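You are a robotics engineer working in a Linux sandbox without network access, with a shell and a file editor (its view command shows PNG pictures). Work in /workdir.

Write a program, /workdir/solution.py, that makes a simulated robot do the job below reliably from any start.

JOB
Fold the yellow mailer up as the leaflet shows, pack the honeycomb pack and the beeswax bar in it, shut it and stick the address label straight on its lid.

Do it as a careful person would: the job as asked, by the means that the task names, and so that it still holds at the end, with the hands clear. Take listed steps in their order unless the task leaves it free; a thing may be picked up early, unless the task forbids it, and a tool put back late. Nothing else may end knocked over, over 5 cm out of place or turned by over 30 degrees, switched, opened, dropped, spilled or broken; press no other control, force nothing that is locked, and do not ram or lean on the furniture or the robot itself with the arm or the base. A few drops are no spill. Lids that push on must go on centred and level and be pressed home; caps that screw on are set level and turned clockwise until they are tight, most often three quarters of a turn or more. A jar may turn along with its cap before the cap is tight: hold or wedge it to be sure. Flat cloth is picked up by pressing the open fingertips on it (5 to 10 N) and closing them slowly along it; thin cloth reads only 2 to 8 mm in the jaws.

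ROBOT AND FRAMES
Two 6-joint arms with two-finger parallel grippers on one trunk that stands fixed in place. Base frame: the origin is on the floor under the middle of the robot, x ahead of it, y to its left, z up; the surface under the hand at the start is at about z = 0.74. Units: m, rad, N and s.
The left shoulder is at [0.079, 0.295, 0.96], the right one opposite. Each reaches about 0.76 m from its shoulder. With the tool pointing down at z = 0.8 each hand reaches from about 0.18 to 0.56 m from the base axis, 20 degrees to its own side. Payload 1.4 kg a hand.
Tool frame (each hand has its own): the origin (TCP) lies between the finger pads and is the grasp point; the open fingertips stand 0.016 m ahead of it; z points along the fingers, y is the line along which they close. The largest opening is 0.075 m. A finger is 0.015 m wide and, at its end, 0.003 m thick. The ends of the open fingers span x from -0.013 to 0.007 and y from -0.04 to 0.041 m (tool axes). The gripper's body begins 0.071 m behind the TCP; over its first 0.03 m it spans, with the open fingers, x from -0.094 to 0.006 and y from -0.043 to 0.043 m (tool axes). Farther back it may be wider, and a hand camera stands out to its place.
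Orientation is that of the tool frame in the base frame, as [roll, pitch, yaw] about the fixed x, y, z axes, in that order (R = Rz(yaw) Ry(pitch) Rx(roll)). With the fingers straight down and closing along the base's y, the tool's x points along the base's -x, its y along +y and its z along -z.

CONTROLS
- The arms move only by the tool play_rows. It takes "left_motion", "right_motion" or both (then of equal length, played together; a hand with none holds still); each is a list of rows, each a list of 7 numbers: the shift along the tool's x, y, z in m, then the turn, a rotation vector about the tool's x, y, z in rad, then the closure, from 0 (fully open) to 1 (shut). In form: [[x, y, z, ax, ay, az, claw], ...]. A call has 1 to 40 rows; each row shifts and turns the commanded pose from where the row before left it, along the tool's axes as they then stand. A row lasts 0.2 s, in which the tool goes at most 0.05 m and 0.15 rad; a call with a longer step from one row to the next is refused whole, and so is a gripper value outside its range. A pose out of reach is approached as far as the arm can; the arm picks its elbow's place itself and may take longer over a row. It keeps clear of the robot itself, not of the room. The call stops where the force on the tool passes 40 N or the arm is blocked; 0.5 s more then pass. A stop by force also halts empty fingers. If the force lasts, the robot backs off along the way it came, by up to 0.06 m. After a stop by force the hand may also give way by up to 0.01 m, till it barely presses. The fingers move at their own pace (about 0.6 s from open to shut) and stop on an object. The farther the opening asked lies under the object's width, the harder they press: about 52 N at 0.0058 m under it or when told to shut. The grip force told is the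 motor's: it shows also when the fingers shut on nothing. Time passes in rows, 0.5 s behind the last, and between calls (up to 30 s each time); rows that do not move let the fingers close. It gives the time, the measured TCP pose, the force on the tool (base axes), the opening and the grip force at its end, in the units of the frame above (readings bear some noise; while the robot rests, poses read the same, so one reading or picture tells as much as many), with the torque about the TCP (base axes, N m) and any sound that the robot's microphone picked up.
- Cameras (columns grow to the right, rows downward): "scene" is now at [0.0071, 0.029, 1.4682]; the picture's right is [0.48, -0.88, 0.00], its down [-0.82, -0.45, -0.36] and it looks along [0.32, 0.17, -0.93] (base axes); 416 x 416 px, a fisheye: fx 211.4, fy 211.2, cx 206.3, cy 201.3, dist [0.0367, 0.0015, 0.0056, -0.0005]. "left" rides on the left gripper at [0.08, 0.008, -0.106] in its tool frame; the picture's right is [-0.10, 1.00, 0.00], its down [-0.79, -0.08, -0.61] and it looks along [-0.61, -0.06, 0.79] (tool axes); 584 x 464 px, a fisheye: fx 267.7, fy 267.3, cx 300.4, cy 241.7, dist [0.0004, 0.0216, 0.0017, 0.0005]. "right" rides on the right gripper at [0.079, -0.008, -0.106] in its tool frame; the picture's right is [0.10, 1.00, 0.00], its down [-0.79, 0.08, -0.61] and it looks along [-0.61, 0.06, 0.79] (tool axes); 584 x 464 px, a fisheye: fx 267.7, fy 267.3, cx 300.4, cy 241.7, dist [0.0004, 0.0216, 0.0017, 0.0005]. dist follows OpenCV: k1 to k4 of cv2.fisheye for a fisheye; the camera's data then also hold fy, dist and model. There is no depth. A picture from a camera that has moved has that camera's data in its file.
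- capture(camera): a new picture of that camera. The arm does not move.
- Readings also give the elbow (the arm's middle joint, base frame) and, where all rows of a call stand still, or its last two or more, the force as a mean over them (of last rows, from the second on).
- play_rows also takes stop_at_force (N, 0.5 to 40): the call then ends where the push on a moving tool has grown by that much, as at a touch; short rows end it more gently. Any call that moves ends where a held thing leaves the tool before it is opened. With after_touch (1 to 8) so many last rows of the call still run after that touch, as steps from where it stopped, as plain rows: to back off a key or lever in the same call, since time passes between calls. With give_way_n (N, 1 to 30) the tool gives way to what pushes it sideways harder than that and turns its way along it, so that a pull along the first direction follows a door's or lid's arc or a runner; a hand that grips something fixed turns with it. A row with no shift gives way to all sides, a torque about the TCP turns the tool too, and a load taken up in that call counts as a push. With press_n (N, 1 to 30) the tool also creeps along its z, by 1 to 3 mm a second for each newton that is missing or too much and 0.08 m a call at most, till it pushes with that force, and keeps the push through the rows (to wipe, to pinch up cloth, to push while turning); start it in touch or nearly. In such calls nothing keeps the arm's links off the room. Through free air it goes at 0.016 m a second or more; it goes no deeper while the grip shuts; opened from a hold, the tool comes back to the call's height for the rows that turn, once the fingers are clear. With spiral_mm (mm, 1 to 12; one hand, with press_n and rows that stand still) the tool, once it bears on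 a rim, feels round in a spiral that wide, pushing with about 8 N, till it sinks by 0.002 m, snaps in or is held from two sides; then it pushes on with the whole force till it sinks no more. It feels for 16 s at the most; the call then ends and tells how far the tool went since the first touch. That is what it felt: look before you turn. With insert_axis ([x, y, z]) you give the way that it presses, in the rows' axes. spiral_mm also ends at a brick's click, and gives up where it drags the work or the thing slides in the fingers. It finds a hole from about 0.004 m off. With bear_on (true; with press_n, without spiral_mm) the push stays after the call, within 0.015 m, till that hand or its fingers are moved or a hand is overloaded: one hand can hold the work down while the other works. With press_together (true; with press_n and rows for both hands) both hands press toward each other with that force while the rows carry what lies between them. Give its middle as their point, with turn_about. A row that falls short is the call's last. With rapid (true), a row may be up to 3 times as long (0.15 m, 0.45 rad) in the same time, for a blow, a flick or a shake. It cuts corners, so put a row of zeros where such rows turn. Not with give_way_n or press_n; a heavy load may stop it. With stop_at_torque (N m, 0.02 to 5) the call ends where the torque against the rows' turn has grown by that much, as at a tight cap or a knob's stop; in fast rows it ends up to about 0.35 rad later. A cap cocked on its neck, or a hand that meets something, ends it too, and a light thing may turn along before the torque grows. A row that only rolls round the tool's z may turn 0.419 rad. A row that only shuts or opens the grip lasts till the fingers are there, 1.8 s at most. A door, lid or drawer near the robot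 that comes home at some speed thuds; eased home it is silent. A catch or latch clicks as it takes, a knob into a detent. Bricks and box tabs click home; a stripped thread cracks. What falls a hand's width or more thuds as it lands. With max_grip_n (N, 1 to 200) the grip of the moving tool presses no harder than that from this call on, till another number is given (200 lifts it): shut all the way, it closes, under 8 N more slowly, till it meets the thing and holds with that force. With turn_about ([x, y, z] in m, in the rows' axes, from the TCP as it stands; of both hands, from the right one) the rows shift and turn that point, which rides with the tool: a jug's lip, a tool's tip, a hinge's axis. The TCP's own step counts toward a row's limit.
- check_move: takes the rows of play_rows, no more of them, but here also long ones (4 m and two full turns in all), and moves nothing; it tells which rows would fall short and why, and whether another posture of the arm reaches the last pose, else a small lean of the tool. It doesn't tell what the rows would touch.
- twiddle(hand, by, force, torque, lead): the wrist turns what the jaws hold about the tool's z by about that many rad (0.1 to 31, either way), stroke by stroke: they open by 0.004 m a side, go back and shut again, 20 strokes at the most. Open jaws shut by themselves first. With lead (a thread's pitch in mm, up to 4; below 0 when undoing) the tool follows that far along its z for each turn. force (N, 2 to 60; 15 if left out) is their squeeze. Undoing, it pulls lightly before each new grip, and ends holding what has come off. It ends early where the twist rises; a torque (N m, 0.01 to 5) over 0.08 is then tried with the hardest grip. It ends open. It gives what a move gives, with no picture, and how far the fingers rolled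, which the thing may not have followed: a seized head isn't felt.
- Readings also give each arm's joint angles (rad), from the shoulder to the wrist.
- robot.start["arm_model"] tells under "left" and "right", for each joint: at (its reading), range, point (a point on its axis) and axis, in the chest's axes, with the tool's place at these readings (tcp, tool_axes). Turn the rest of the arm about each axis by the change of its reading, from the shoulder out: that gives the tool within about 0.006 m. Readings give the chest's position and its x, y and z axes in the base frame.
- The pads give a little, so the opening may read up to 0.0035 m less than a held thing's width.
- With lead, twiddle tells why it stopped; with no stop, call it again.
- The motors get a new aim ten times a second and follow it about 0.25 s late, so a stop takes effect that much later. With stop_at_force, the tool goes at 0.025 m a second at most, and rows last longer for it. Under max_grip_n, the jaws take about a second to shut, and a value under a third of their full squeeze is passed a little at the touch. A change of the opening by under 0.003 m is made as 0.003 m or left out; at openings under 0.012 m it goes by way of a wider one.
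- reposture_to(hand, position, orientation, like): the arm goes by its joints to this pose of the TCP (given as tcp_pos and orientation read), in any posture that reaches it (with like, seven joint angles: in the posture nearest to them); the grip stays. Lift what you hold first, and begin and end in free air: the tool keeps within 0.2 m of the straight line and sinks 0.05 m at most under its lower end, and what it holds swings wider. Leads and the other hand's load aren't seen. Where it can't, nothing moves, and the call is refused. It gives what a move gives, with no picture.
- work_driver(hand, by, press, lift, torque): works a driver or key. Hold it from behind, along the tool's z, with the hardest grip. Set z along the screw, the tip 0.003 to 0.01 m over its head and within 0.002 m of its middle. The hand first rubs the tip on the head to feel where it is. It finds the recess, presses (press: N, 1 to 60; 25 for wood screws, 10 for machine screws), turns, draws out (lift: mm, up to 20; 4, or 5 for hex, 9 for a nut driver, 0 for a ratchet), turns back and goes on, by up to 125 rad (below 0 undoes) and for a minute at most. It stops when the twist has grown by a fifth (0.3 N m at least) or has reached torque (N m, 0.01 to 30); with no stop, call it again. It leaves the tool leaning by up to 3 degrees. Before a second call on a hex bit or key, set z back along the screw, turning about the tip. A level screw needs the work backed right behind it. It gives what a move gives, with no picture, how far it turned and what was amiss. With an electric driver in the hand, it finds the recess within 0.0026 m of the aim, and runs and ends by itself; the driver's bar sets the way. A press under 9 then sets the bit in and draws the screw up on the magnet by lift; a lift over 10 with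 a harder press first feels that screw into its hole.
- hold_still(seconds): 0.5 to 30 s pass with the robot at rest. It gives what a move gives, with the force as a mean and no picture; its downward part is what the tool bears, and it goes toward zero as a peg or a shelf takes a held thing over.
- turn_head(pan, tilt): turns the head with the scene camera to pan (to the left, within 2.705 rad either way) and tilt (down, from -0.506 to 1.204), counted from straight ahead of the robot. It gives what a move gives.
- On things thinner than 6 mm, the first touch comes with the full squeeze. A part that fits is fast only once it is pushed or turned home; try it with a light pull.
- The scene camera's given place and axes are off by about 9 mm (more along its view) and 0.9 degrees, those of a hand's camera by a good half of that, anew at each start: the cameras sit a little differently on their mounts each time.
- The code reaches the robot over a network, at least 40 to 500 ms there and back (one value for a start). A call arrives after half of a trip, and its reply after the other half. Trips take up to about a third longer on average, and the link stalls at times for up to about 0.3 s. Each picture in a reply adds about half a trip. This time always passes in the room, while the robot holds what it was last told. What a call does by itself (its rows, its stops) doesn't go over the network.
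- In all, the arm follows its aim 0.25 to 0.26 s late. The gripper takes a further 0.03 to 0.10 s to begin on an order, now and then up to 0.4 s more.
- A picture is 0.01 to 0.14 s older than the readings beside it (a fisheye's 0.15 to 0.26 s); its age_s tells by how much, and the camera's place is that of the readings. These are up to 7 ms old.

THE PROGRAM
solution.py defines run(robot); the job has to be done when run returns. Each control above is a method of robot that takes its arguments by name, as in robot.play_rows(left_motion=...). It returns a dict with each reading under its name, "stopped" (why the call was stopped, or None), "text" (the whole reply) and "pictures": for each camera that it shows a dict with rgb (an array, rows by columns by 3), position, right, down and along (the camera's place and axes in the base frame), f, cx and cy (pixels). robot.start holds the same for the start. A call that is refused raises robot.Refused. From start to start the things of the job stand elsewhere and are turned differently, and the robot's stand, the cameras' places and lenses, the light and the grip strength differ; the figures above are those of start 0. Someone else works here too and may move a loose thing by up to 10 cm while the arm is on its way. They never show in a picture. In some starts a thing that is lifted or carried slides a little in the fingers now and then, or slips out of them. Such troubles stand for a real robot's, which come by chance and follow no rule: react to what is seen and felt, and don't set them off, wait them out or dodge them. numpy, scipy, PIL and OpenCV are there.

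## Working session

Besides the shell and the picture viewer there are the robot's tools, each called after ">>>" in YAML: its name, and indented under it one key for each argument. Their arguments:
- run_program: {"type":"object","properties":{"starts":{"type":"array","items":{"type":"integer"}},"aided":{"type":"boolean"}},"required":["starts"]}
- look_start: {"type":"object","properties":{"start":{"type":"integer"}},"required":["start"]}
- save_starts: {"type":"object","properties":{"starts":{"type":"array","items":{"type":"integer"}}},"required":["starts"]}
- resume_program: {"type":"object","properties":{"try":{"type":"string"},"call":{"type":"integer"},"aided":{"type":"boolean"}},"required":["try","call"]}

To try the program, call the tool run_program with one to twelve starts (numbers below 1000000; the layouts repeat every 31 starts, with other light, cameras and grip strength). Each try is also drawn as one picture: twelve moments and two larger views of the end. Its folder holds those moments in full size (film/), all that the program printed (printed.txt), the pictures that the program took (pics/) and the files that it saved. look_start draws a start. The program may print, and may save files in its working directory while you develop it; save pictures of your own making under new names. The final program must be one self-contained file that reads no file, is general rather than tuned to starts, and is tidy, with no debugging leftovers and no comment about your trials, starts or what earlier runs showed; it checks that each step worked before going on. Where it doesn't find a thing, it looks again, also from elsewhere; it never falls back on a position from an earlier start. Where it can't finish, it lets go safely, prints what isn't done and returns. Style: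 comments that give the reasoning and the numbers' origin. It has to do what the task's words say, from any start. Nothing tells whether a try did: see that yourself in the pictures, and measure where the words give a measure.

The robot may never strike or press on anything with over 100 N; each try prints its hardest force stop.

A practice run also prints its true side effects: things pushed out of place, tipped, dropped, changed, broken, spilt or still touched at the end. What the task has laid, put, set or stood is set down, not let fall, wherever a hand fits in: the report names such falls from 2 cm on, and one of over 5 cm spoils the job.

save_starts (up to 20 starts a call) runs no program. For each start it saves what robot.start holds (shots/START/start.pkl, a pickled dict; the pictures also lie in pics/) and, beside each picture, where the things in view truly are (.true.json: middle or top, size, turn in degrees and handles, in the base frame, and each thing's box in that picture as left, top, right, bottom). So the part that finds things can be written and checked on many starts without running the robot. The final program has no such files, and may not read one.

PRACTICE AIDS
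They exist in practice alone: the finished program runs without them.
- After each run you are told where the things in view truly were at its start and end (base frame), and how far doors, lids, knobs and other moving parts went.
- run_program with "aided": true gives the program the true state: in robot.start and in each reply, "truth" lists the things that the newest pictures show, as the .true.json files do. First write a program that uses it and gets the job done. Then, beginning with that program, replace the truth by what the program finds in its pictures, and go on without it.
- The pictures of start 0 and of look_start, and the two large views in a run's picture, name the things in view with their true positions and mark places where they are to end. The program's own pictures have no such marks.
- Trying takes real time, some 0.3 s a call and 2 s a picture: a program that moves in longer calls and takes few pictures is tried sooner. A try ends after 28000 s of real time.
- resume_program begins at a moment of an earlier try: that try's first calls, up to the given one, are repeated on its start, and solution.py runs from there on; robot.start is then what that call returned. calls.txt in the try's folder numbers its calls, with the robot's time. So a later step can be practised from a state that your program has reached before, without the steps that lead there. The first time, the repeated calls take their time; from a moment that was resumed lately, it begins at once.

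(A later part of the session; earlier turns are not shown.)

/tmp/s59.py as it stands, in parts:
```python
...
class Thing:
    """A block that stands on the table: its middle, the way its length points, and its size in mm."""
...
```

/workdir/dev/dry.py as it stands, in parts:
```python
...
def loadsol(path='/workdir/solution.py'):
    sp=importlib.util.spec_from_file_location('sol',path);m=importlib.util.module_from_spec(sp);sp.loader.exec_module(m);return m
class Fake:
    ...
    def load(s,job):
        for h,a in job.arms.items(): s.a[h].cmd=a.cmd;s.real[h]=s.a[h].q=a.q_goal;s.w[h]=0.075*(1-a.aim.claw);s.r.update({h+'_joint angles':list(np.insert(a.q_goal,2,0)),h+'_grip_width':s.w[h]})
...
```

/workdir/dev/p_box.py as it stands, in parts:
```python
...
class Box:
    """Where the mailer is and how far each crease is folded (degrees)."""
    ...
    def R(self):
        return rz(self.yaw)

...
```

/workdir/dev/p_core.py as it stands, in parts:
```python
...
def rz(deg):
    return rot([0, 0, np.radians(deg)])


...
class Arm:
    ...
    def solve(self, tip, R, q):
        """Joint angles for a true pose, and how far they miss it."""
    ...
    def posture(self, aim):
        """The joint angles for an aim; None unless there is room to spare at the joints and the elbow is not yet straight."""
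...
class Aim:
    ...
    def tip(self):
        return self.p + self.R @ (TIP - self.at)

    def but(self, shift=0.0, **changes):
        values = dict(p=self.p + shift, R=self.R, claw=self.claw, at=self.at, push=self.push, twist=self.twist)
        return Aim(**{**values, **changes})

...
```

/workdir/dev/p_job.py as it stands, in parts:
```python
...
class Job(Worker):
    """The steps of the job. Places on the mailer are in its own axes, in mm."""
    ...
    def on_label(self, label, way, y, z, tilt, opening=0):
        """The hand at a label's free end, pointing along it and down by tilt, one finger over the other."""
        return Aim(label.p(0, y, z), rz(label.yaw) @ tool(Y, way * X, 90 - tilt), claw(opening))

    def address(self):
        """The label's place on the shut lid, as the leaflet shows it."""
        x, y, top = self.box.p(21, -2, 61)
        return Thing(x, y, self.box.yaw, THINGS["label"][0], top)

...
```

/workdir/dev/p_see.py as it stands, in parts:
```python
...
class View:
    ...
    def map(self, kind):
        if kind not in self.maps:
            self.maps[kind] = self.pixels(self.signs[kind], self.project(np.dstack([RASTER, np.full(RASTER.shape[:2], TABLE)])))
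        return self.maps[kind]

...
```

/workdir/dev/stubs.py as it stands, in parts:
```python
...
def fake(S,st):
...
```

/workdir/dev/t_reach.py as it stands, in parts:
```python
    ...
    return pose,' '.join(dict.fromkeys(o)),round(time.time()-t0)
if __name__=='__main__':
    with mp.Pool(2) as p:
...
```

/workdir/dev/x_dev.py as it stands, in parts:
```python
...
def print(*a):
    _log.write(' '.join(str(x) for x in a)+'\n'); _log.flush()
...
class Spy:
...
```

```bash
cd /workdir/dev; cat p_see.py; cat mk.py sm.sh lg.sh t_label.py t_label2.py lib.py
```

```text
# A raster over the table, on which pictures and shapes are compared: rows run along x, columns along y.
CELL = 0.0025
CORNER = np.array([0.05, -0.85])
RASTER = np.stack(np.meshgrid(np.arange(400), np.arange(680), indexing="ij"), -1) * CELL + CORNER


def cells(xy):
    """Column and row of places on the table."""
    return ((xy - CORNER) / CELL)[..., ::-1]


def fill(shapes):
    """The cells inside some convex shapes, each given by points on the table."""
    mask = np.zeros(RASTER.shape[:2], np.uint8)
    for shape in shapes:
        cv2.fillConvexPoly(mask, cv2.convexHull(np.int32(cells(shape[:, :2]) * 16)), 1, shift=4)
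    return mask > 0


def distance(mask):
    return np.minimum(cv2.distanceTransform(np.uint8(~mask), cv2.DIST_L2, 5) * CELL, 9)


def grown(mask, by):
    return distance(mask) <= by


def warmth(rgb):
    return (rgb[..., 0] - rgb[..., 2]) / (rgb.sum(-1) + 30)


class View:
    """A picture and the true place of its camera. Things are found by their outlines against the blue table."""

    def __init__(self, picture, p, R):
        self.lens, self.p, self.R = picture, p, R
        rgb = cv2.GaussianBlur(picture["rgb"].astype(np.float32), (0, 0), 0.7)
        # The bluest pixels are the table's; giving it one colour takes the camera's cast and brightness out.
        # The warmth is then -0.13 for the table, -0.05 to 0 for grey and white, and 0.22 for yellow.
        warm = warmth(rgb)
        rgb *= [105, 130, 160] / np.median(rgb[warm < np.percentile(warm, 2) + 0.03], axis=0)
        self.warm, self.light = warm, light = warmth(rgb), rgb.mean(-1)
        table, yellow, white = (warm < -0.085) & (light < 190), warm > 0.1, (light > 190) & (warm < 0.05)
        kinds = {"yellow": (yellow, table), "pale": (~table & (light > 105), table), "dark": (~table & ~yellow & (light < 125), table),
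                 "white": (white, light < 175)}
        # 1 where a pixel has the colour of that kind of thing, -1 where it has that of its background
        self.signs = {kind: np.float32(inside) - outside for kind, (inside, outside) in kinds.items()}
        self.maps = {}

    def project(self, points):
        d = (points - self.p) @ self.R
        r = np.hypot(d[..., 0], d[..., 1]) + 1e-9
        angle = np.arctan2(r, d[..., 2])
        scale = angle * np.polyval([*self.lens["dist"][::-1], 1], angle ** 2) / r
        return d[..., :2] * scale[..., None] * [self.lens["f"], self.lens["fy"]] + [self.lens["cx"], self.lens["cy"]]

    def shadow(self, points):
        """Where the rays through some points meet the table."""
        d = points - self.p
        return self.p[:2] + d[..., :2] * (TABLE - self.p[2]) / np.minimum(d[..., 2:], -0.01)

    def pixels(self, image, uv):
        return cv2.remap(image, np.float32(uv), None, cv2.INTER_LINEAR)

    def map(self, kind):
        if kind not in self.maps:
            self.maps[kind] = self.pixels(self.signs[kind], self.project(np.dstack([RASTER, np.full(RASTER.shape[:2], TABLE)])))
        return self.maps[kind]

    def covers(self, *things):
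        """The cells of the raster that some things hide from this camera."""
        return fill(self.shadow(body) for thing in things for body in thing.bodies())

    def agreement(self, box):
        """The area of yellow less that of the table within the mailer's silhouette, in square cm."""
        return self.map("yellow")[self.covers(box)].sum() * CELL ** 2 * 1e4

    def misses(self, thing):
        """How much of the table shows well inside a thing's silhouette, in square cm. Hands in the way do not count."""
        return np.sum(self.map("yellow")[~grown(~self.covers(thing), 0.008)] < -0.5) * CELL ** 2 * 1e4

    def match(self, thing, kind, reach, turns, known=()):
        """Slide and turn a thing's silhouette to where it is filled and has background all round: the thing there, and a score up to 1."""
        pad = int(reach / CELL)
        signs = np.pad(np.where(grown(self.covers(*known), 0.004), np.float32(-1), self.map(kind)) if known else self.map(kind), pad)
        best = (-1, thing)
        for turn in turns:
            inside = self.covers(thing.at(thing.x, thing.y, thing.yaw + turn))
            if not inside.any():
                continue
            near = grown(inside, 0.012)
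            col, row, width, height = cv2.boundingRect(np.uint8(near))
            template = (inside / inside.sum() - (near & ~inside) / (near & ~inside).sum())[row:row + height, col:col + width]
            scores = cv2.matchTemplate(signs[row:row + height + 2 * pad, col:col + width + 2 * pad], np.float32(template / 2), cv2.TM_CCORR)
            _, score, _, (dy, dx) = cv2.minMaxLoc(scores)
            if score > best[0]:
                best = (score, thing.at(thing.x + (dx - pad) * CELL, thing.y + (dy - pad) * CELL, thing.yaw + turn))
        return best[1], best[0]

    def outline(self, bodies):
        """Points on the silhouette of some convex bodies, as mixtures of their corners, and the outward normals in the picture."""
        corners = np.vstack(bodies)
        flat, uv = self.shadow(corners), self.project(corners)
        firsts = np.cumsum([0] + [len(body) for body in bodies])
        hulls = [a + cv2.convexHull(np.float32(flat[a:b] * 1000), returnPoints=False)[:, 0] for a, b in zip(firsts, firsts[1:])]
        tail, head = np.concatenate(hulls), np.concatenate([np.roll(hull, -1) for hull in hulls])
        side = (flat[head] - flat[tail]) @ [[0, -1], [1, 0]]
        side /= np.linalg.norm(side, axis=1, keepdims=True) + 1e-12
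        counts = np.minimum(np.linalg.norm(uv[head] - uv[tail], axis=1) // 3, 30).astype(int)
        edge = np.repeat(np.arange(len(tail)), counts)
        mix = np.zeros((len(edge), len(corners)))
        mix[range(len(edge)), head[edge]] = along = np.concatenate([(np.arange(n) + 0.5) / max(n, 1) for n in counts])
        mix[range(len(edge)), tail[edge]] = 1 - along
        points = mix @ corners
        # a point counts where no other body lies within three pixels of it
        beyond = self.shadow(points) + side[edge] * 3 * np.linalg.norm(points - self.p, axis=1, keepdims=True) / self.lens["f"]
        outside = beyond @ side.T > np.sum(flat[tail] * side, 1)
        free = np.logical_or.reduceat(outside, np.cumsum([0] + [len(hull) for hull in hulls[:-1]]), axis=1).all(1)
        at = self.project(points)
        normal = (self.project(points + 1e-3 * (corners[head] - corners[tail])[edge]) - at) @ [[0, 1], [-1, 0]]
        return mix[free], at[free], (normal / np.linalg.norm(normal, axis=1, keepdims=True))[free]

    def edges(self, at, normal, kind, radius):
        """Along each normal, how far off the step from the thing's colour to its background lies, and whether there is one."""
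        steps = np.arange(-radius - 3, radius + 3.1, 0.5)
        uv = at[:, None] + steps[:, None] * normal[:, None]
        # shade and shadows change the warmth little; only the white label is better told by its brightness
        value, sign = self.pixels(self.light if kind == "white" else self.warm, uv), self.pixels(self.signs[kind], uv)
        slope = (value[:, 4:-8] - value[:, 8:-4]) * (1 - 0.5 * np.abs(steps[6:-6]) / radius)
        slope *= (sign[:, 1:-11] > 0.5) & (sign[:, 11:-1] < -0.5)
        k = slope.argmax(1)
        window = value[np.arange(len(k))[:, None], k[:, None] + np.arange(13)]
        # the edge lies where a sharp step would hold the same amount of the thing's colour
        share = (window - window[:, -1:]) / np.maximum(window[:, :1] - window[:, -1:], 1e-6)
        return steps[k] + (np.clip(share, 0, 1).sum(1) - 0.5) / 2, slope.max(1) > 0

    def fit(self, make, spread, kind, radii):
        """Fit the bodies make(x) to the picture, with x expected about 0 within spread. Gives x, its information
        matrix, and the part of the outline that was found where the fit puts it."""
        spread = np.r_[spread, 0.5]
        x, H, found = np.zeros(len(spread)), np.eye(len(spread)), 0.0
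        for radius in radii:
            mix, at, normal = self.outline(make(x[:-1] * spread[:-1]))
            if len(at) == 0:
                break
            off, seen = self.edges(at, normal, kind, radius)
            # the last unknown is a bias in pixels, by which blur and shading move all edges outward
            J = [np.sum((self.project(mix @ np.vstack(make(((x + dx) * spread)[:-1]))) - at) * normal, 1) / 0.01 for dx in np.eye(len(x))[:-1] * 0.01]
            J = np.c_[np.transpose(J), np.full(len(at), spread[-1])][seen]
            off, step = off[seen] - x[-1] * spread[-1], np.zeros(len(x))
            for scale in np.geomspace(radius, max(radius / 6, 0.6), 6):
                weight = 1 / (1 + ((off - J @ step) / scale) ** 2) ** 2
                H = J.T @ (J * weight[:, None]) + np.eye(len(x))
                step = np.linalg.solve(H, J.T @ (off * weight) - x)
            x, found = x + step, np.sum(np.abs(off - J @ step) < 1.5) / len(at)
        return (x * spread)[:-1], np.linalg.inv((np.linalg.inv(H) * np.outer(spread, spread))[:-1, :-1]), found

    def refine(self, thing, kind, loose=None, radii=(5, 3, 2)):
        """The thing's place by its edges. loose: the creases that are fitted too, with the doubt about each in degrees."""
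        loose = loose or {}
        moved = lambda x: thing.at(thing.x + x[0], thing.y + x[1], thing.yaw + x[2], **{n: thing.angles[n] + d for n, d in zip(loose, x[3:])})
        x, _, found = self.fit(lambda x: moved(x).bodies(), [0.01, 0.01, 8, *loose.values()], kind, radii)
        return moved(x), found


class Eyes:
    """Takes pictures, and learns from the flat blank where the cameras and the hands truly are."""

    # The errors to expect. Of an arm: joint offsets, turn and shift of its foot, turn and shift of its camera.
    ARM = np.repeat([0.03, 0.02, 0.003, 0.008, 0.004], [6, 3, 3, 3, 3])
    HEAD = np.array([0.012, 0.012, 0.012, 0.006, 0.006, 0.009])
    # what that leaves unexplained in one picture: sag and play of the joints
    PLAY = np.repeat([0.002, 0.0007], 3)

    def __init__(self, rig):
        self.rig = rig
        self.head = np.zeros(6)
        self.blanks, self.sights = [], []

    def place(self, camera, picture, q, err):
        """The camera's true place and axes, for given errors."""
        p, R = np.array(picture["position"]), Rotation.from_matrix(np.c_[picture["right"], picture["down"], picture["along"]]).as_matrix()
        if camera == "scene":
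            return p + R @ err[3:], R @ rot(err[:3])
        arm = self.rig.arms[camera]
        (p0, R0), (p1, R1) = arm.chain(q)[:2], arm.true_chain(q, err)[:2]
        return p1 + R1 @ (R0.T @ (p - p0) + err[15:]), R1 @ rot(err[12:15]) @ R0.T @ R

    def view(self, camera="scene"):
        picture, arm = self.rig.robot.capture(camera=camera)["pictures"][camera], self.rig.arms.get(camera)
        q = arm.exact_q() if arm else None
        view = View(picture, *self.place(camera, picture, q, arm.err if arm else self.head))
        view.source = (camera, picture, q)
        return view

    def sight(self, view):
        """Note where a camera stands as told by the newest blank's outline. Tells whether the blank was seen well."""
        blank = self.blanks[-1]
        seen, _ = view.match(blank, "yellow", 0.04, range(-9, 10, 3))
        bodies = seen.bodies()
        # to turn and shift the camera is to move the blank the other way
        x, H, found = view.fit(lambda x: [(body - view.p - x[3:]) @ rot(x[:3]) + view.p for body in bodies],
                               np.repeat([0.04, 0.012], 3), "yellow", (20, 12, 7, 4, 2, 2))
        good = found > 0.3
        if good:
            weights = np.linalg.cholesky(np.linalg.inv(np.linalg.inv(H) * 4 + np.diag(self.PLAY ** 2))).T
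            self.sights.append((view.source, len(self.blanks) - 1, seen, view.p + x[3:], rot(x[:3]) @ view.R, weights))
        return good

    def calibrate(self):
        """The errors of both arms and the head's camera, and the blank's places, that explain all sights best."""
        spread = np.r_[self.ARM, self.ARM, self.HEAD, [0.03, 0.03, 3] * len(self.blanks)]
        start = np.r_[np.zeros(42), np.ravel([(b.x, b.y, b.yaw) for b in self.blanks])]

        def misfit(x):
            v = start + x * spread
            errors, out = dict(left=v[:18], right=v[18:36], scene=v[36:42]), [x]
            for (camera, picture, q), k, seen, p, R, weights in self.sights:
                blank = Box(*v[42 + 3 * k:45 + 3 * k])
                p1, R1 = self.place(camera, picture, q, errors[camera])
                out.append(weights @ np.r_[rotvec(seen.R @ blank.R.T @ R1 @ R.T), seen.p(*blank.local(p1)) - p])
            return np.concatenate(out)

        # the problem is nearly linear, so one Jacobian serves; reweighting keeps a bad sight from pulling
        x = (np.r_[self.rig.arms["left"].err, self.rig.arms["right"].err, self.head, start[42:]] - start) / spread
        off = misfit(x)
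        J = np.transpose([(misfit(x + dx) - off) / 0.01 for dx in np.eye(len(x)) * 0.01])
        for turn in range(8):
            weight = np.r_[np.ones(len(x)), np.repeat(1 / (1 + np.mean(off[len(x):].reshape(-1, 6) ** 2, 1) * (turn > 1) / 4), 6)]
            x = x - np.linalg.solve(J.T @ (J * weight[:, None]), J.T @ (off * weight))
            off = misfit(x)
        v = start + x * spread
        self.rig.arms["left"].err, self.rig.arms["right"].err, self.head = v[:18], v[18:36], v[36:42]
        self.blanks = [Box(*pose) for pose in v[42:].reshape(-1, 3)]
        self.res = off[len(v):].reshape(-1, 6)  # dev
"""mk.py FROM TO [RUN:START:FROM:TO ...] : dev solution; fresh starts run stages FROM..TO, resumed tries run their own"""
import sys,re,glob,base64,pickle,os
os.chdir('/workdir/dev')
src=''.join(open(f).read() for f in('p_core.py','p_box.py','p_see.py','p_plan.py','p_work.py','p_job.py','x_dev.py'))
names=re.search(r"NAMES='(.*?)'",src)[1].split()
span=lambda a,b:names[names.index(a):names.index(b)+1]
S={}
for arg in sys.argv[3:]:
    r,s,a,b=arg.split(':');d=f'/workdir/runs/{int(r):03d}_start{s}';raw=open(f'{d}/state_{a}.pkl','rb').read()
    t=float(re.search(rf'^== {a} (\S+)',open(d+'/log.txt').read(),re.M)[1]);S[t]=(span(a,b),base64.b64encode(raw).decode())
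    print('resume',os.path.basename(d),'call',pickle.loads(raw)['calls'],'time',t)
open('../solution.py','w').write(src+f'\nRUN={span(*sys.argv[1:3])}\nSTATE={S!r}\n')
# sm.sh RUN : anomalies of all starts of a run, by stage
for d in /workdir/runs/$(printf %03d $1)_start*; do echo "--- ${d##*start}: $(awk '/^== /{s=$2; if(s=="DONE")print "DONE",$3; next} /RETRY|AGAIN|FAILED|tight|stopped|MOVED|nudged|out of reach|>> /{ if($0 !~ /heard: click(, click)*$/) print s":"$0}' $d/log.txt | sed -E 's/np.float64//g; s/ +/ /g; s/stopped: stopped in row [0-9]+//; s/\(the readings.*//; s/approached as far as the arm can//' | cut -c1-${W:-120} | uniq | tr '\n' ';')"; done
# compact log of a run: lg.sh RUN:START [from-stage [to-stage]] 
d=$(ls -d /workdir/runs/$(printf %03d ${1%%:*})_start${1##*:})
awk -v a="${2:-find}" -v b="${3:-zzz}" '/^== /{if(p&&s==b)exit; s=$2; if(s==a)p=1} p' $d/log.txt | grep -v "${X:-^pitch\|^hold\| let \|located$}" | sed -E 's/([0-9])\.[0-9]? /\1 /g; s/([0-9])\.[0-9]?\]/\1]/g; s/\[ +/[/g; s/ +/ /g; s/ \]/]/g; s/ w0 g3[0-9]//g; s/np.float64//g' | cut -c1-${W:-190}
from stubs import *
from util import load
import glob,cv2
from PIL import Image
S=loadsol();np.set_printoptions(precision=1,suppress=True)
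ims=[]
for st in sys.argv[2:]:
    d=f'/workdir/runs/{int(sys.argv[1]):03d}_start{st}';f=fake(S,st)
    raw=pickle.load(open(f'{d}/state_label.pkl','rb'));L=S.Loader(io.BytesIO(zlib.decompress(raw['data'])));L.robot=S.Spy(f);D=L.load();job=D['job']
    arm=job.arms['right']
    pic=load(sorted(glob.glob(d+'/pics/*_right.png'))[-1])
    Rc=Rot.from_matrix(np.c_[pic['right'],pic['down'],pic['along']]).as_matrix()
    p0=load(d+'/pics/000_right.png');s0=pickle.load(open(f'/workdir/shots/{int(st)%31}/start.pkl','rb'))
    R0=Rot.from_euler('xyz',s0['right_orientation']).as_matrix();off=R0.T@(p0['position']-s0['right_tcp_pos']);M=R0.T@Rot.from_matrix(np.c_[p0['right'],p0['down'],p0['along']]).as_matrix()
    R=Rc@M.T;p=pic['position']-R@off;err=arm.err;arm.err=np.zeros(18);q,miss=arm.solve(p+R@S.TIP,R,arm.q_home);arm.err=err
    v=S.View(pic,*job.eyes.place('right',pic,q,err));v.source=('right',)
    lab=job.things['label'];t,_=v.match(lab,'white',0.04,range(-8,9,4));t,fo=v.refine(t,'white',radii=(12,7,4,2))
    mk=lambda x:S.Thing(t.x+x[0],t.y+x[1],t.yaw+x[2],t.size,t.base+x[3]).bodies()
    x,H,fo2=v.fit(mk,[.01,.01,8,.01],'white',(7,4,2,2))
    x2,H2,fo3=v.fit(lambda x:[(b-t.p(0,0,0))@S.rot([x[4],x[5],0]).T+t.p(0,0,0) for b in mk(x)],[.01,.01,8,.01,.05,.05],'white',(7,4,2,2))
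    print(st,'q',np.degrees(q),'found',round(fo,2),round(fo2,2),'dx dy dyaw dz',x*[1e3,1e3,1,1e3],'sd',np.sqrt(np.diag(np.linalg.inv(H)))*[1e3,1e3,1,1e3],'6dof',x2*[1e3,1e3,1,1e3,57,57])
    tip,Rt=arm.true_chain(q)[:2];tip=tip+Rt@S.TIP
    im=cv2.resize(pic['rgb'],None,fx=2,fy=2,interpolation=cv2.INTER_CUBIC)
    for sgn in(-1,1):
        for xx in(-6,6):
            for yy in (22,25):
                a=v.project(tip+Rt@np.array([xx,sgn*yy,0])/1000);cv2.circle(im,tuple(np.int32(((a+.5)*2-.5)*16)),16,(255,0,0),-1,cv2.LINE_AA,4)
    ims.append(im[200:520,420:760])
Image.fromarray(np.vstack([np.hstack(ims[:3]),np.hstack(ims[3:6])])).save('/workdir/v.png')
from stubs import *
import re
S=loadsol();np.set_printoptions(precision=1,suppress=True)
for st in sys.argv[2:]:
    d=f'/workdir/runs/{int(sys.argv[1]):03d}_start{st}';f=fake(S,st)
    raw=pickle.load(open(f'{d}/state_label.pkl','rb'));L=S.Loader(io.BytesIO(zlib.decompress(raw['data'])));L.robot=S.Spy(f);D=L.load();job=D['job']
    arm=job.arms['right'];rec=pickle.load(open(d+'/rec.pkl','rb'))['rec'];log=open(d+'/log.txt').read().split('== label')[1]
    t=D['things']['label'];lab=S.Thing(*t['centre'][:2],t['yaw'],(50,80,.2),.8155)
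    if S.rz(lab.yaw)[0,1]<0: lab.yaw+=180
    k=int(re.search(r'(\d+) shut',log)[1]);print(st,t)
    for r in rec[k-4:k+2]:
        p,R=arm.true_chain(r['q']['right'])[:2];tip=p+R@S.TIP;n=R[:,1]*np.sign(R[2,1]);w=r['w']['right']
        loc=lambda p:S.rz(lab.yaw).T@(p-lab.p(0,0,0))*1000
        print('  lower',loc(tip-n*w/2),'upper',loc(tip+n*w/2),'w',w,'z',S.rz(lab.yaw).T@R[:,2]*10)
import pickle,json,glob,sys,time,numpy as np,cv2
from PIL import Image
for _f in('p_core.py','p_box.py','p_see.py','p_plan.py'): exec(compile(open('/workdir/dev/'+_f).read(),_f,'exec'))
from util import sheet,truth,start,load
np.set_printoptions(precision=1,suppress=True,linewidth=170)
def rawview(p): return View(p,np.array(p['position']),Rotation.from_matrix(np.c_[p['right'],p['down'],p['along']]).as_matrix())
def draw(v,*things,k=2,crop=None):
    im=cv2.resize(v.lens['rgb'],None,fx=k,fy=k,interpolation=cv2.INTER_CUBIC)
    for t in things:
        mix,at,n=v.outline(t.bodies())
        for a in at: cv2.circle(im,tuple(np.int32(((a+.5)*k-.5)*16)),12,(255,0,0),-1,cv2.LINE_AA,4)
    return im if crop is None else im[crop[1]*k:crop[3]*k,crop[0]*k:crop[2]*k]
def wrap(a,m=360): return (a+m/2)%m-m/2
```

```bash
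cd /workdir/dev; mkdir -p old/62 && cp p_*.py x_dev.py old/62/; sed -i 's/^SPOIL=.*/SPOIL=[]/' x_dev.py; cat stubs.py; ./lg.sh 62:9 label; ./lg.sh 62:11 label;  ./lg.sh 62:13 label
python3 - <<'E'
import json,glob
for s in range(31):
    f=glob.glob(f'/workdir/shots/{s}/pics/*scene.true.json') or glob.glob(f'/workdir/shots/{s}/**/*scene*.true.json',recursive=True)
    T=json.load(open(f[0]))
    T=T if isinstance(T,list) else T.get('things',T)
    o=[s]
    for t in T:
        if t['name'].endswith('label') or t['name'].endswith('feeder'): o+= [t['name'][-6:],t['centre'],t['yaw']]
    print(*o)
E
```

```text
import sys,os,pickle,time,io,zlib,numpy as np
sys.path.insert(0,'/workdir/dev')
from dry import *
from scipy.spatial import cKDTree
def fake(S,st):
    f=Fake(S,pickle.load(open(f'/workdir/shots/{int(st)%31}/start.pkl','rb')))
    f.r.update(left_finger_force=0,right_finger_force=0);pr=f.play_rows;f.held=0
    def play(**k):
        o=pr(**k);o['heard']='click' if k.get('max_grip_n')==7 else None
        for h in S.HANDS:
            a=f.a[h]
            if o[h+'_grip_width']<1e-4 and hasattr(a,'last') and abs(a.last.p[1])<0.5 : o[h+'_grip_width']=f.held if h=='left' and f.held else 0.002*f.pinched[h]
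        return o
    f.play_rows=play;f.pinched=dict(left=0,right=0);return f
class V:
    source=('scene',)
    def fit(s,make,spread,*a): make(np.zeros(len(spread))); return np.zeros(len(spread)),None,1.0
    def misses(s,t): return 0
    def agreement(s,box): return box.angles['lid']
def stub(S,f):
    S.Eyes.view=lambda s,*a:V();S.Job.calibrate=lambda s,n:None
    S.Job.locate=lambda s,view,box,*a,**k:(box,1.0);S.Job.spot=lambda s,v,n,r:s.things[n].at(s.things[n].x,s.things[n].y,s.things[n].yaw)
    def wrapm(name,before=None,after=None):
        g=getattr(S.Job,name)
        def w(s,*a,**k):
            if before: before(*a)
            o=g(s,*a,**k)
            if after: after(*a)
            return o
        setattr(S.Job,name,w)
    wrapm('take',lambda n,goal,o:setattr(f,'held',goal.size[1]/1000-0.002));wrapm('shift',None,lambda *a:setattr(f,'held',0))
    wrapm('roll',lambda h,*a:f.pinched.update({h:4}),lambda h,*a:f.pinched.update({h:0}))
    wrapm('pinch',lambda h,*a:f.pinched.update({h:1}));wrapm('let_go',lambda h,*a:f.pinched.update({h:0}))
def finish(S,job,f):
    print('time',round(f.t),'calls',f.n)
    pickle.dump(dict(rec=S.Dev.rec,err={h:a.err for h,a in job.arms.items()}),open('rec.pkl','wb'))
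    worst={}
    for r in S.Dev.rec:
        P=[job.arms[h].shape(r['q'][h],1-r['w'][h]/0.075) for h in S.HANDS]
        d=min(cKDTree(P[0]).query(P[1],distance_upper_bound=.1)[0].min(),.1);t=min(cKDTree(S.TRUNK).query(np.vstack(P),distance_upper_bound=.1)[0].min(),.1)
        worst[r['tag']]=np.minimum(worst.get(r['tag'],1),[d,t])
    print('hands/trunk',' '.join(f'{k}:{v[0]*1000:.0f}/{v[1]*1000:.0f}' for k,v in worst.items()))
    print(os.popen('grep "^==\\|reach\\|tight\\|stations\\|RETRY" log.txt | cut -c1-110 | sed "s/np.float64//g"').read().replace('\n','; '))
== label 987 452 1308
 look (390,68,-90) err(1.2,1.2,0.3) found0.84 moved(-1,-1,-0) Lt90/80 Li90/100 Rt90/81
 spot scene feeder (507,-397,125) score0.70 found0.89 err(0.2,3.1,-0.9)
 spot scene label (470,-424,125) score0.81 found1.00 err(-2.4,1.6,-0.3)
tight right -1.0
RETRY the right hand does not reach there
 look (390,68,-90) err(1.1,1.3,0.2) found0.84 moved(-1,-1,-0) Lt90/80 Li90/100 Rt90/81
 look (390,68,-90) err(0.9,1.4,0.3) found0.90 moved(-1,-1,-0) Lt90/80 Li90/100 Rt90/81
 spot scene feeder (507,-397,124) score0.70 found0.89 err(0.3,3.0,-1.1)
 spot scene label (470,-424,305) score0.81 found1.00 err(-2.4,1.7,-0.4)
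tight right -1.0
RETRY the right hand does not reach there
 look (390,68,-90) err(1.1,1.3,0.2) found0.84 moved(-1,-1,-0) Lt90/80 Li90/100 Rt90/81
 look (390,68,-90) err(0.8,1.5,0.3) found0.89 moved(-1,-1,-0) Lt90/80 Li90/100 Rt90/81
 spot scene feeder (507,-397,124) score0.70 found0.89 err(0.2,3.2,-1.2)
 spot scene label (470,-424,305) score0.82 found1.00 err(-2.4,1.7,-0.4)
tight right -1.0
RETRY the right hand does not reach there
 look (390,68,-90) err(1.0,1.4,0.3) found0.89 moved(-1,-2,-0) Lt90/80 Li90/100 Rt90/81
 look (390,68,-90) err(1.1,1.2,0.2) found0.84 moved(-1,-1,-0) Lt90/80 Li90/100 Rt90/81
 spot scene feeder (507,-397,124) score0.70 found0.89 err(0.2,3.3,-1.1)
 spot scene label (470,-424,305) score0.82 found1.00 err(-2.4,1.7,-0.4)
tight right -1.0
RETRY the right hand does not reach there
 look (390,68,-90) err(0.9,1.4,0.3) found0.90 moved(-1,-1,-0) Lt90/80 Li90/100 Rt90/81
 look (390,68,-90) err(0.9,1.5,0.3) found0.90 moved(-1,-1,-0) Lt90/80 Li90/100 Rt90/81
 spot scene feeder (508,-397,124) score0.70 found0.89 err(0.4,3.2,-1.2)
 spot scene label (470,-424,305) score0.82 found1.00 err(-2.4,1.7,-0.4)
tight right -1.0
RETRY the right hand does not reach there
 look (390,68,-90) err(0.8,1.5,0.4) found0.89 moved(-1,-1,-0) Lt90/80 Li90/100 Rt90/81
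FAILED Unfinished('the label could not be taken')

== label 1156 453 1489
 look (428,65,-93) err(1.1,2.9,-0.1) found0.91 moved(-1,-3,0) Lt90/81 Li90/98
 spot scene feeder (518,-452,112) score0.70 found0.92 err(2.7,0.4,1.7)
 spot scene label (474,-468,110) score0.81 found1.00 err(-1.2,-0.6,-0.6)
tight right -1.0
RETRY the right hand does not reach there
 look (428,65,-93) err(0.9,2.8,-0.1) found0.92 moved(-1,-3,0) Lt90/81 Li90/98
 look (428,65,-93) err(1.1,3.0,-0.1) found0.91 moved(-1,-3,0) Lt90/81 Li90/98
 spot scene feeder (517,-452,113) score0.70 found0.89 err(2.0,0.1,2.0)
 spot scene label (475,-468,290) score0.81 found1.00 err(-1.1,-0.5,-0.6)
tight right -1.0
RETRY the right hand does not reach there
 look (428,65,-93) err(1.1,3.0,-0.1) found0.91 moved(-1,-3,0) Lt90/81 Li90/98
 look (428,65,-93) err(0.9,2.8,-0.1) found0.91 moved(-1,-3,0) Lt90/81 Li90/98
 spot scene feeder (518,-452,112) score0.70 found0.92 err(2.0,0.1,1.4)
 spot scene label (475,-468,290) score0.81 found1.00 err(-1.0,-0.5,-0.6)
tight right -1.0
RETRY the right hand does not reach there
 look (428,65,-93) err(1.2,3.0,-0.1) found0.91 moved(-1,-3,0) Lt90/81 Li90/98
 look (428,65,-93) err(1.2,2.9,-0.1) found0.91 moved(-1,-3,0) Lt90/81 Li90/98
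 spot scene feeder (518,-453,112) score0.69 found0.92 err(2.5,-0.0,0.9)
 spot scene label (474,-468,290) score0.81 found1.00 err(-1.1,-0.6,-0.5)
tight right -1.0
RETRY the right hand does not reach there
 look (428,65,-93) err(1.2,3.0,-0.1) found0.91 moved(-1,-3,0) Lt90/81 Li90/98
 look (428,65,-93) err(1.1,3.0,-0.1) found0.91 moved(-1,-3,0) Lt90/81 Li90/98
 spot scene feeder (518,-452,112) score0.69 found0.92 err(2.4,0.1,1.1)
 spot scene label (475,-468,290) score0.81 found1.00 err(-1.0,-0.6,-0.5)
tight right -1.0
RETRY the right hand does not reach there
 look (428,65,-93) err(1.2,2.9,-0.1) found0.91 moved(-1,-3,0) Lt90/81 Li90/98
FAILED Unfinished('the label could not be taken')

== label 959 448 1289
 look (389,80,-92) err(1.2,1.7,0.2) found0.90 moved(-1,-2,-0)
 spot scene feeder (463,-288,99) score0.66 found0.90 err(5.0,1.3,-1.5)
 spot scene label (416,-297,100) score0.85 found1.00 err(0.8,-1.1,0.0)
tight right 0.25
peel 1 50
 spot right label (417,-297,281) score0.86 found0.98 err(2.3,-0.7,0.4)
355 shut r:[380 17 87] lag[0 -2 -2] F[0 1 0] w0 g8 M(-1,-1,-0)
356 peeled r:[381 11 167] lag[-0 1 1] F[0 -0 -2] w0 g8 M(-1,-1,-0)
 held [0 67 0 3] found0.84 [401 58 850] ([0.4026, 0.0578, 0.852], -91.8, 44)
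359 laid r:[20 -27 73] lag[-0 1 2] F[0 -0 1] w0 g8 M(-1,-1,0)
362 touch l:[24 20 59] lag[3 -1 6] F[-0 -0 4] M(-1,-1,0)
363 press l:[20 16 56] lag[-0 -5 -1] F[-0 1 12] M(-1,-1,0) lid=91
365 back r:[19 -63 74] lag[-1 1 -1] F[-4 2 -2] M(-1,-1,0)
tight travel right 0.15 0.21
stopped: None ['right hand out of reach, approached as far as the arm can: row 3 (row 3: the arm would meet the other arm; short by 0.006 m and 0 rad)']
stopped: None ['right hand out of reach, approached as far as the arm can: row 1 (row 1: the arm would meet the other arm; short by 0.045 m and 0.017 rad)']
stopped: None ['right hand out of reach, approached as far as the arm can: row 1 (row 1: the arm would meet the other arm; short by 0.04 m and 0 rad)']
stopped: None ['right hand out of reach, approached as far as the arm can: row 1 (row 1: the arm would meet the other arm; short by 0.042 m and 0 rad)']
383 touch l:[24 8 58] lag[3 0 5] F[-0 -0 5] M(-1,-1,0)
384 press l:[20 4 56] lag[-0 -3 -0] F[-0 1 10] M(-1,-1,0)
387 touch l:[24 -4 57] lag[3 0 4] F[0 -0 4] M(-1,-1,0)
388 press l:[21 -10 55] lag[0 -5 -0] F[0 -0 9] M(-1,-1,0)
391 touch l:[22 -16 57] lag[1 0 4] F[0 -0 4] M(-1,-1,0)
392 press l:[20 -19 55] lag[-0 -2 -1] F[-0 -3 9] M(-1,-1,0)
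394 touch l:[24 -30 63] lag[3 -2 6] F[-1 -0 6] M(-1,-1,0)
395 press l:[13 -32 55] lag[-7 -4 -6] F[0 0 5] M(-1,-1,0)
397 touch l:[25 -40 64] lag[4 -3 7] F[-1 1 7] M(-1,-1,0)
398 press l:[13 -43 58] lag[-7 -6 -5] F[0 5 6] M(-1,-1,0)
stopped: None ['left hand out of reach, approached as far as the arm can: row 1 (row 1: the arm would meet the other arm; short by 0.004 m and 0 rad)']
stopped: None ['left hand out of reach, approached as far as the arm can: row 1 (row 1: the arm would meet the other arm; short by 0.007 m and 0 rad)']
408 touch l:[24 31 66] lag[0 0 0] F[-0 -1 -0] M(-1,-1,0)
stopped: None ['left hand out of reach, approached as far as the arm can: row 2 (row 2: the arm would meet the other arm; short by 0.004 m and 0.017 rad)']
stopped: None ['left hand out of reach, approached as far as the arm can: row 3 (row 3: the arm would meet the other arm; short by 0.004 m and 0.017 rad)']
stopped: None ['left hand out of reach, approached as far as the arm can: row 3 (row 3: the arm would meet the other arm; short by 0.003 m and 0.017 rad)']
stopped: None ['left hand out of reach, approached as far as the arm can: row 2 (row 2: the arm would meet the other arm; short by 0.004 m and 0.017 rad)']
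423 press l:[21 30 64] lag[-0 -0 -0] F[-0 -0 0] M(-1,-1,0)
 look (389,80,-92) err(1.1,1.8,0.3) found0.89 moved(-1,-2,-0)
 spot scene label (388,57,-92) score0.68 found1.00 err(-2.1,-0.5,1.1)
425 done M(-1,-2,-0)
== DONE 1081 528 1452
0  label [0.436, -0.332, 0.815] -115.0
1  label [0.377, -0.308, 0.815] -109.0 feeder [0.418, -0.322, 0.777] -109.0
2  label [0.629, -0.254, 0.815] -87.0
3  label [0.438, -0.233, 0.815] -81.0 feeder [0.48, -0.226, 0.777] -81.0
4  label [0.427, -0.411, 0.815] -71.0
5  label [0.432, -0.396, 0.815] -102.0
6  label [0.408, -0.382, 0.815] -119.0
7  label [0.345, -0.26, 0.815] -75.0 feeder [0.386, -0.249, 0.777] -75.0
8  label [0.326, -0.194, 0.815] -73.0 feeder [0.367, -0.182, 0.777] -73.0
9  label [0.46, -0.429, 0.815] -55.0
10  label [0.386, -0.244, 0.815] -74.0 feeder [0.427, -0.233, 0.777] -74.0
11  label [0.473, -0.472, 0.815] -70.0 feeder [0.513, -0.457, 0.777] -70.0
12  label [0.348, -0.255, 0.815] -64.0
13  label [0.419, -0.298, 0.815] -80.0
14  label [0.581, -0.204, 0.815] -89.0
15  label [0.343, -0.415, 0.815] -104.0
16  label [0.539, -0.226, 0.815] -103.0
17  label [0.496, -0.329, 0.815] -62.0
18  label [0.368, -0.269, 0.815] -56.0
19  label [0.382, -0.352, 0.815] -81.0
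20  label [0.471, -0.224, 0.815] -101.0
21  label [0.519, -0.328, 0.815] -96.0
22  label [0.337, -0.225, 0.815] -120.0
23  label [0.385, -0.329, 0.815] -125.0
24  label [0.518, -0.302, 0.815] -61.0
25  label [0.482, -0.247, 0.815] -115.0
26  label [0.316, -0.281, 0.815] -102.0 feeder [0.358, -0.29, 0.777] -102.0
27  label [0.313, -0.221, 0.815] -92.0
28  label [0.511, -0.285, 0.815] -106.0
29  label [0.535, -0.334, 0.815] -63.0
30  label [0.464, -0.398, 0.815] -104.0
```

```bash
cd /workdir/dev; python3 mk.py find label; cat > t_peel.py <<'E'
from stubs import *
import json,glob
S=loadsol();np.set_printoptions(precision=0,suppress=True,linewidth=200)
def lab(s):
    f=glob.glob(f'/workdir/shots/{s}/**/*scene*.true.json',recursive=True);T=json.load(open(f[0]));T=T if isinstance(T,list) else T.get('things',T)
    t=[t for t in T if t['name'].endswith('label')][0];l=S.Thing(*t['centre'][:2],t['yaw'],(50,80,.2),.8155)
    if S.rz(l.yaw)[0,1]<0: l.yaw+=180
    return l
def path(job,label,way,tilt,deeper=0):
    s, c = np.sin(np.radians(tilt)), np.cos(np.radians(tilt))
    lower = lambda y, z, opening: job.on_label(label, way, y + s * opening / 2, z + c * opening / 2, tilt, opening)
    start = lower(-40 - (9 - 10 * c) / s, -10, 44)
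    curl = np.r_[np.linspace((deeper - 31, -10, 44), (deeper - 29, 1, 28), 5), np.linspace((deeper - 29, 1, 28), (-23, 11, 12), 5)[1:]]
    return [start.but(-start.R[:, 2] * 0.04), start] + [lower(*at) for at in (*curl, (-20, 14, 0), (-23, 28, 0), (-30, 50, 0), (-30, 90, 0))]
if __name__=='__main__':
  for st in map(int,sys.argv[1:]):
    f=fake(S,st);job=S.Job(S.Spy(f));arm=job.arms['right'];l=lab(st);job.box=S.Box(.39,.07,-90)
    print(st,l.x,l.y,l.yaw); 
    if st==int(sys.argv[1]): print(np.degrees(arm.range.T))
    for way in(1,-1):
        for tilt in(35,45,55,65,75):
            P=path(job,l,way,tilt);A=[P[k] for k in(0,1,11,14)]+[job.on_label(job.address(),way,-25,10,40)]
            print(' ',way,tilt,*[('ok ' if arm.posture(a) is not None else 'NO ')+str(np.degrees(arm.solve(a.tip(),a.R,arm.q_home)[0]).round().astype(int)).replace('  ',' ') for a in (A[0],A[2],A[3],A[4])])
E
python3 t_peel.py 9 11 13
```

```text
9 0.46 -0.429 -55.0
[[-148.  -88.    2.  -88.    2. -118.]
 [ 173.  118.  175.   88.  178.  118.]]
  1 35 NO [ -45  16 135  16  36 -117] NO [ -38  21 135  1  38 -117] NO [ -40  8 129  22  38 -117] ok [ 67 43 100 13 135 -33]
  1 45 NO [ -40  13 131  22  47 -117] NO [ -34  18 131  11  49 -117] NO [ -36  7 124  31  48 -117] ok [ 67 43 100 13 135 -33]
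  1 55 NO [ -35  12 126  28  57 -117] NO [ -30  17 126  20  59 -117] NO [ -32  8 118  39  58 -117] ok [ 67 43 100 13 135 -33]
  1 65 NO [ -29  14 120  35  68 -117] NO [ -26  18 120  29  68 -117] NO [ -27  10 111  46  68 -117] ok [ 67 43 100 13 135 -33]
  1 75 NO [ -24  17 113  42  77 -117] NO [ -22  21 113  37  78 -117] NO [ -23  14 104  54  77 -117] ok [ 67 43 100 13 135 -33]
  -1 35 ok [-49 35 107 30 36 11] ok [-42 37 109 17 37 21] ok [-44 27 103 34 37 19] NO [ 61 29 126 -5 132 117]
  -1 45 ok [-45 32 104 34 46 15] ok [-40 35 105 26 47 21] ok [-41 27 98 42 47 19] NO [ 61 29 126 -5 132 117]
  -1 55 ok [-40 31 100 39 56 18] ok [-36 34 100 33 57 23] ok [-38 27 93 49 57 21] NO [ 61 29 126 -5 132 117]
  -1 65 ok [-35 31 95 45 67 21] ok [-33 35 95 40 67 25] ok [-34 29 86 56 67 23] NO [ 61 29 126 -5 132 117]
  -1 75 ok [-31 34 88 52 76 25] ok [-29 37 88 48 77 27] ok [-30 32 79 63 76 26] NO [ 61 29 126 -5 132 117]
11 0.473 -0.472 -70.0
  1 35 NO [ -45  15 141  -7  42 -117] NO [ -38  22 138 -17  46 -117] NO [ -40  7 134  4  45 -117] ok [ 67 43 100 13 135 -33]
  1 45 NO [ -40  12 134  7  52 -117] NO [ -35  19 132  -1  55 -117] NO [ -36  7 126  18  54 -117] ok [ 67 43 100 13 135 -33]
  1 55 NO [ -35  13 127  19  62 -117] NO [ -31  19 125  13  63 -117] NO [ -33  9 118  31  63 -117] ok [ 67 43 100 13 135 -33]
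  1 65 NO [ -31  16 118  30  71 -117] NO [ -28  21 116  25  72 -117] NO [ -29  13 109  42  71 -117] ok [ 67 43 100 13 135 -33]
  1 75 NO [ -26  21 108  40  79 -117] NO [ -24  25 107  37  80 -117] NO [ -25  18  99  53  79 -117] ok [ 67 43 100 13 135 -33]
  -1 35 ok [-51 30 117  9 39 31] ok [-45 34 115  0 42 39] ok [-47 23 111 16 41 37] NO [ 61 29 126 -5 132 117]
  -1 45 ok [-47 28 111 20 49 31] ok [-43 33 110 13 51 36] ok [-44 23 104 29 51 35] NO [ 61 29 126 -5 132 117]
  -1 55 ok [-43 28 104 30 59 32] ok [-39 33 103 25 60 36] ok [-41 25 96 40 60 34] NO [ 61 29 126 -5 132 117]
  -1 65 ok [-39 31 96 40 69 34] ok [-36 35 94 36 69 36] ok [-37 29 86 51 69 35] NO [ 61 29 126 -5 132 117]
  -1 75 ok [-35 36 86 50 78 36] ok [-33 39 85 47 78 38] ok [-34 34 76 62 78 37] NO [ 61 29 126 -5 132 117]
13 0.419 -0.298 -80.0
  1 35 NO [ 4 -12 174 -41 85 -94] ok [ 5  9 170 -54 86 -93] ok [ 5 -25 164 -14 86 -93] ok [ 67 43 100 13 135 -33]
  1 45 ok [ 5 -17 167 -15 86 -94] ok [ 5  0 162 -26 87 -93] ok [ 5 -22 154  4 87 -93] ok [ 67 43 100 13 135 -33]
  1 55 ok [ 5 -13 155  3 87 -94] ok [ 6 -1 152 -6 88 -93] ok [ 6 -17 143 19 88 -93] ok [ 67 43 100 13 135 -33]
  1 65 ok [ 6 -6 143 18 88 -94] ok [ 6  3 141 11 88 -93] ok [ 6 -9 132 32 88 -93] ok [ 67 43 100 13 135 -33]
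  1 75 ok [ 7  3 131 31 89 -93] ok [ 7  9 130 27 89 -93] ok [ 7 -1 121 45 89 -93] ok [ 67 43 100 13 135 -33]
  -1 35 ok [-26 -3 170 -35 61 67] ok [-19 11 163 -46 66 72] ok [-21 -16 158 -13 65 71] NO [ 62 29 126 -5 132 117]
  -1 45 ok [-22 -8 160 -12 68 66] ok [-17  4 156 -22 71 70] ok [-18 -15 148  5 71 69] NO [ 62 29 126 -5 132 117]
  -1 55 ok [-17 -6 149  5 75 67] ok [-14  4 146 -2 76 70] ok [-15 -10 138 20 76 69] NO [ 62 29 126 -5 132 117]
  -1 65 ok [-14 -1 138 20 80 68] ok [-12  7 136 14 81 70] ok [-13 -4 127 33 81 69] NO [ 62 29 126 -5 132 117]
  -1 75 ok [-11  7 126 33 85 70] ok [-10 13 125 28 85 71] ok [-11  3 117 46 85 70] NO [ 62 29 126 -5 132 117]
```

```bash
cd /workdir/dev; ./lg.sh 62:4 close close | head -40; for s in 0 2 5 9 11 12 13 14 30; do echo $s; ./lg.sh 62:$s close close | grep "lead (29\|lead (38\|soft\|shut?" ; done
```

```text
== close 976 418 1273
324 touch r:[96 5 56] lag[0 0 4] F[3 -3 8] M(-3,-2,-0)
325 press r:[99 2 52] lag[3 -2 -2] F[2 1 21] M(-3,-2,-0)
close (-5, 25)
328 lead (29, 92) 0 l:[-4 -23 137] lag[0 7 -3] F[1 3 4] M(-4,-2,-0) back=91 lid=23 tuck=106
329 lead (38, 106) -4 l:[-3 -26 116] lag[1 13 -2] F[0 2 1] M(-4,-2,-0) lid=13 tuck=55 Lt=80 Rw=83
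 >> heard: click, click
 >> stopped in row 6 (left hand): the held thing left the tool; the commanded pose is now the measured one
stopped: stopped in row 6 (left hand): the held thing left the tool; the commanded pose is now the measured one []
 MOVED pack [0.3839, 0.0977, 0.756] -177 -> [0.2917, 0.0925, 0.756] -169 0
 MOVED bar [0.3836, 0.0207, 0.753] -178 -> [0.3014, 0.0142, 0.753] -169 0
337 soft l:[-7 -27 72] lag[-2 0 1] F[-0 0 2] M(-1,-92,9) front=88 lid=15 tuck=44 Ri=103
 MOVED bar [0.2943, 0.0114, 0.753] -170 -> [0.2813, 0.0118, 0.753] -172 0
342 lead (49.199999999999996, 68) 0 l:[-2 -55 120] lag[2 7 3] F[-0 0 2] M(0,-109,6) lid=18
343 lead (50, 80) -5 l:[-1 -52 114] lag[3 11 5] F[-0 2 3] M(0,-109,6) lid=20
344 lead (51, 92) -9 l:[-1 -47 105] lag[3 15 4] F[1 3 2] M(0,-110,6)
345 lead (52, 105) -13 l:[-1 -40 99] lag[3 20 5] F[-1 -1 2] M(0,-110,6)
346 lead (53, 113) -17 l:[-1 -39 97] lag[3 21 6] F[1 0 3] M(1,-111,6)
347 lead (55, 117) -20 l:[-0 -39 94] lag[4 22 7] F[-0 0 3] M(1,-111,6)
348 lead (60, 118) -20 l:[1 -39 85] lag[6 24 7] F[-1 2 4] M(1,-111,6) lid=22
349 lead (65, 119) -20 l:[2 -38 78] lag[7 24 9] F[-1 1 3] M(1,-111,5) lid=23
 MOVED pack [0.2767, 0.0909, 0.756] -173 -> [0.2646, 0.0883, 0.756] -180 0
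 MOVED bar [0.2813, 0.0108, 0.753] -172 -> [0.2582, 0.0085, 0.753] -180 0
350 lead (69, 119) -20 l:[1 -39 70] lag[6 24 8] F[-0 0 2] M(2,-128,-2) lid=14
351 cupped l:[-0 -40 66] lag[4 23 5] F[0 3 -0] M(2,-129,-3) lid=12
 MOVED pack [0.2636, 0.0883, 0.756] -181 -> [0.2447, 0.0909, 0.757] -175 0
 MOVED bar [0.2572, 0.0085, 0.753] -180 -> [0.2452, 0.0109, 0.753] -175 0
352 down l:[-11 -3 61] lag[-6 -6 -5] F[-0 -1 0] M(0,-146,3) lid=10
355 home l:[-16 -15 50] lag[-11 -14 -10] F[0 1 1] M(-0,-151,5) tilt1 lid=14 Li=98
shut? -369.81485 -475.6918
 look (237,52,-85) err(10.0,23.5,-0.1) found0.65 moved(1,-149,4) lid90/8 tuck90/43 Lt90/81 Li90/98 Rt90/76 Ri90/103
358 done M(-10,-24,0) lid=8
0
322 lead (29, 92) 0 l:[-7 -24 140] lag[-2 5 0] F[0 2 4] M(-1,-2,1) back=91 lid=25 tuck=97
323 lead (38, 106) -3 l:[-6 -30 120] lag[-1 8 1] F[1 2 2] M(-1,-2,1) lid=29 tuck=112
327 soft l:[-4 -16 75] lag[0 11 4] F[0 2 3] M(-1,-2,1) lid=75 tuck=62 Rw=89 Rt=94 Ri=86
shut? 342.8129 126.129814
2
357 lead (29, 92) 0 l:[-7 -27 139] lag[-2 3 -1] F[0 1 5] M(-2,-2,-0) back=91 lid=27 tuck=97
358 lead (38, 106) -2 l:[-8 -35 117] lag[-3 2 -1] F[0 0 4] M(-2,-2,-0) lid=38 tuck=108
362 soft l:[-8 -29 70] lag[-3 -1 -1] F[-1 1 3] w0 g43 M(-2,-2,-0) lid=81 tuck=60
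shut? 326.96347 148.95892
5
345 lead (29, 92) 0 l:[-7 -28 141] lag[-2 2 0] F[-0 0 5] M(0,-2,0) back=91 lid=27 tuck=92
346 lead (38, 106) -1 l:[-8 -35 118] lag[-3 1 -0] F[1 0 4] lid=37 tuck=106
350 soft l:[-8 -30 70] lag[-3 -1 -0] F[0 2 2] w0 g45 M(0,-2,0) lid=81 tuck=58
shut? 307.7364 125.96222
9
329 lead (29, 92) 0 l:[-7 -28 142] lag[-2 2 1] F[0 1 4] lid=25 tuck=93
330 lead (38, 106) -2 l:[-7 -35 120] lag[-2 1 1] F[-1 0 5] lid=35 tuck=105
334 soft l:[-7 -31 71] lag[-2 -2 -0] F[-0 1 4] w0 g44 lid=81 tuck=58
shut? 300.0045 126.1339
11
324 lead (29, 92) 0 l:[-9 -29 141] lag[-4 1 0] F[-1 -1 4] M(-1,-3,0) back=91 lid=28 tuck=96
325 lead (38, 106) -1 l:[-10 -34 118] lag[-5 2 -0] F[0 1 3] M(-1,-3,0) lid=29 tuck=112
333 soft l:[-7 -28 70] lag[-2 -0 -0] F[-1 0 4] w0 g42 M(-1,-4,0) back=89 lid=82 tuck=42
shut? 314.24915 112.77288
12
330 lead (29, 92) 0 l:[-6 -28 138] lag[-1 1 -1] F[1 0 4] M(1,-1,-0) lid=28 tuck=92
331 lead (38, 106) -1 l:[-7 -34 119] lag[-2 2 0] F[-1 -1 4] lid=37 tuck=104
335 soft l:[-7 -29 70] lag[-2 -1 -0] F[-0 0 3] w0 g40 M(1,-1,-0) lid=80 tuck=58 Ri=96
shut? 294.95068 117.48773
13
324 lead (29, 92) 0 l:[-5 -30 141] lag[-0 0 0] F[-0 1 4] M(-0,-2,-0) back=91 lid=27 tuck=92
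325 lead (38, 106) -0 l:[-6 -33 121] lag[-1 1 2] F[-0 -2 5] M(-0,-2,-0) lid=35 tuck=108
329 soft l:[-6 -32 72] lag[-1 -4 1] F[-1 0 2] M(-0,-2,-0) lid=80 tuck=59
shut? 291.5075 119.693726
14
364 lead (29, 92) 0 l:[-5 -28 138] lag[-0 2 -2] F[0 0 5] M(-0,-3,-0) back=91 lid=27 tuck=96
365 lead (38, 106) -1 l:[-5 -35 117] lag[-0 1 -1] F[-1 -1 5] M(-0,-3,0) lid=35 tuck=108
369 soft l:[-6 -29 69] lag[-1 -1 -2] F[-0 -0 3] w0 g45 M(-0,-3,-0) lid=82 tuck=60
shut? 330.4617 150.62854
30
338 lead (29, 92) 0 l:[-8 -27 142] lag[-3 3 1] F[-1 -0 6] back=91 lid=25 tuck=93 Rt=90
339 lead (38, 106) -2 l:[-8 -34 119] lag[-3 3 0] F[-1 0 5] lid=36 tuck=106
343 soft l:[-9 -30 72] lag[-4 -1 0] F[0 -0 3] lid=80 tuck=59
shut? 282.06482 110.57812
```

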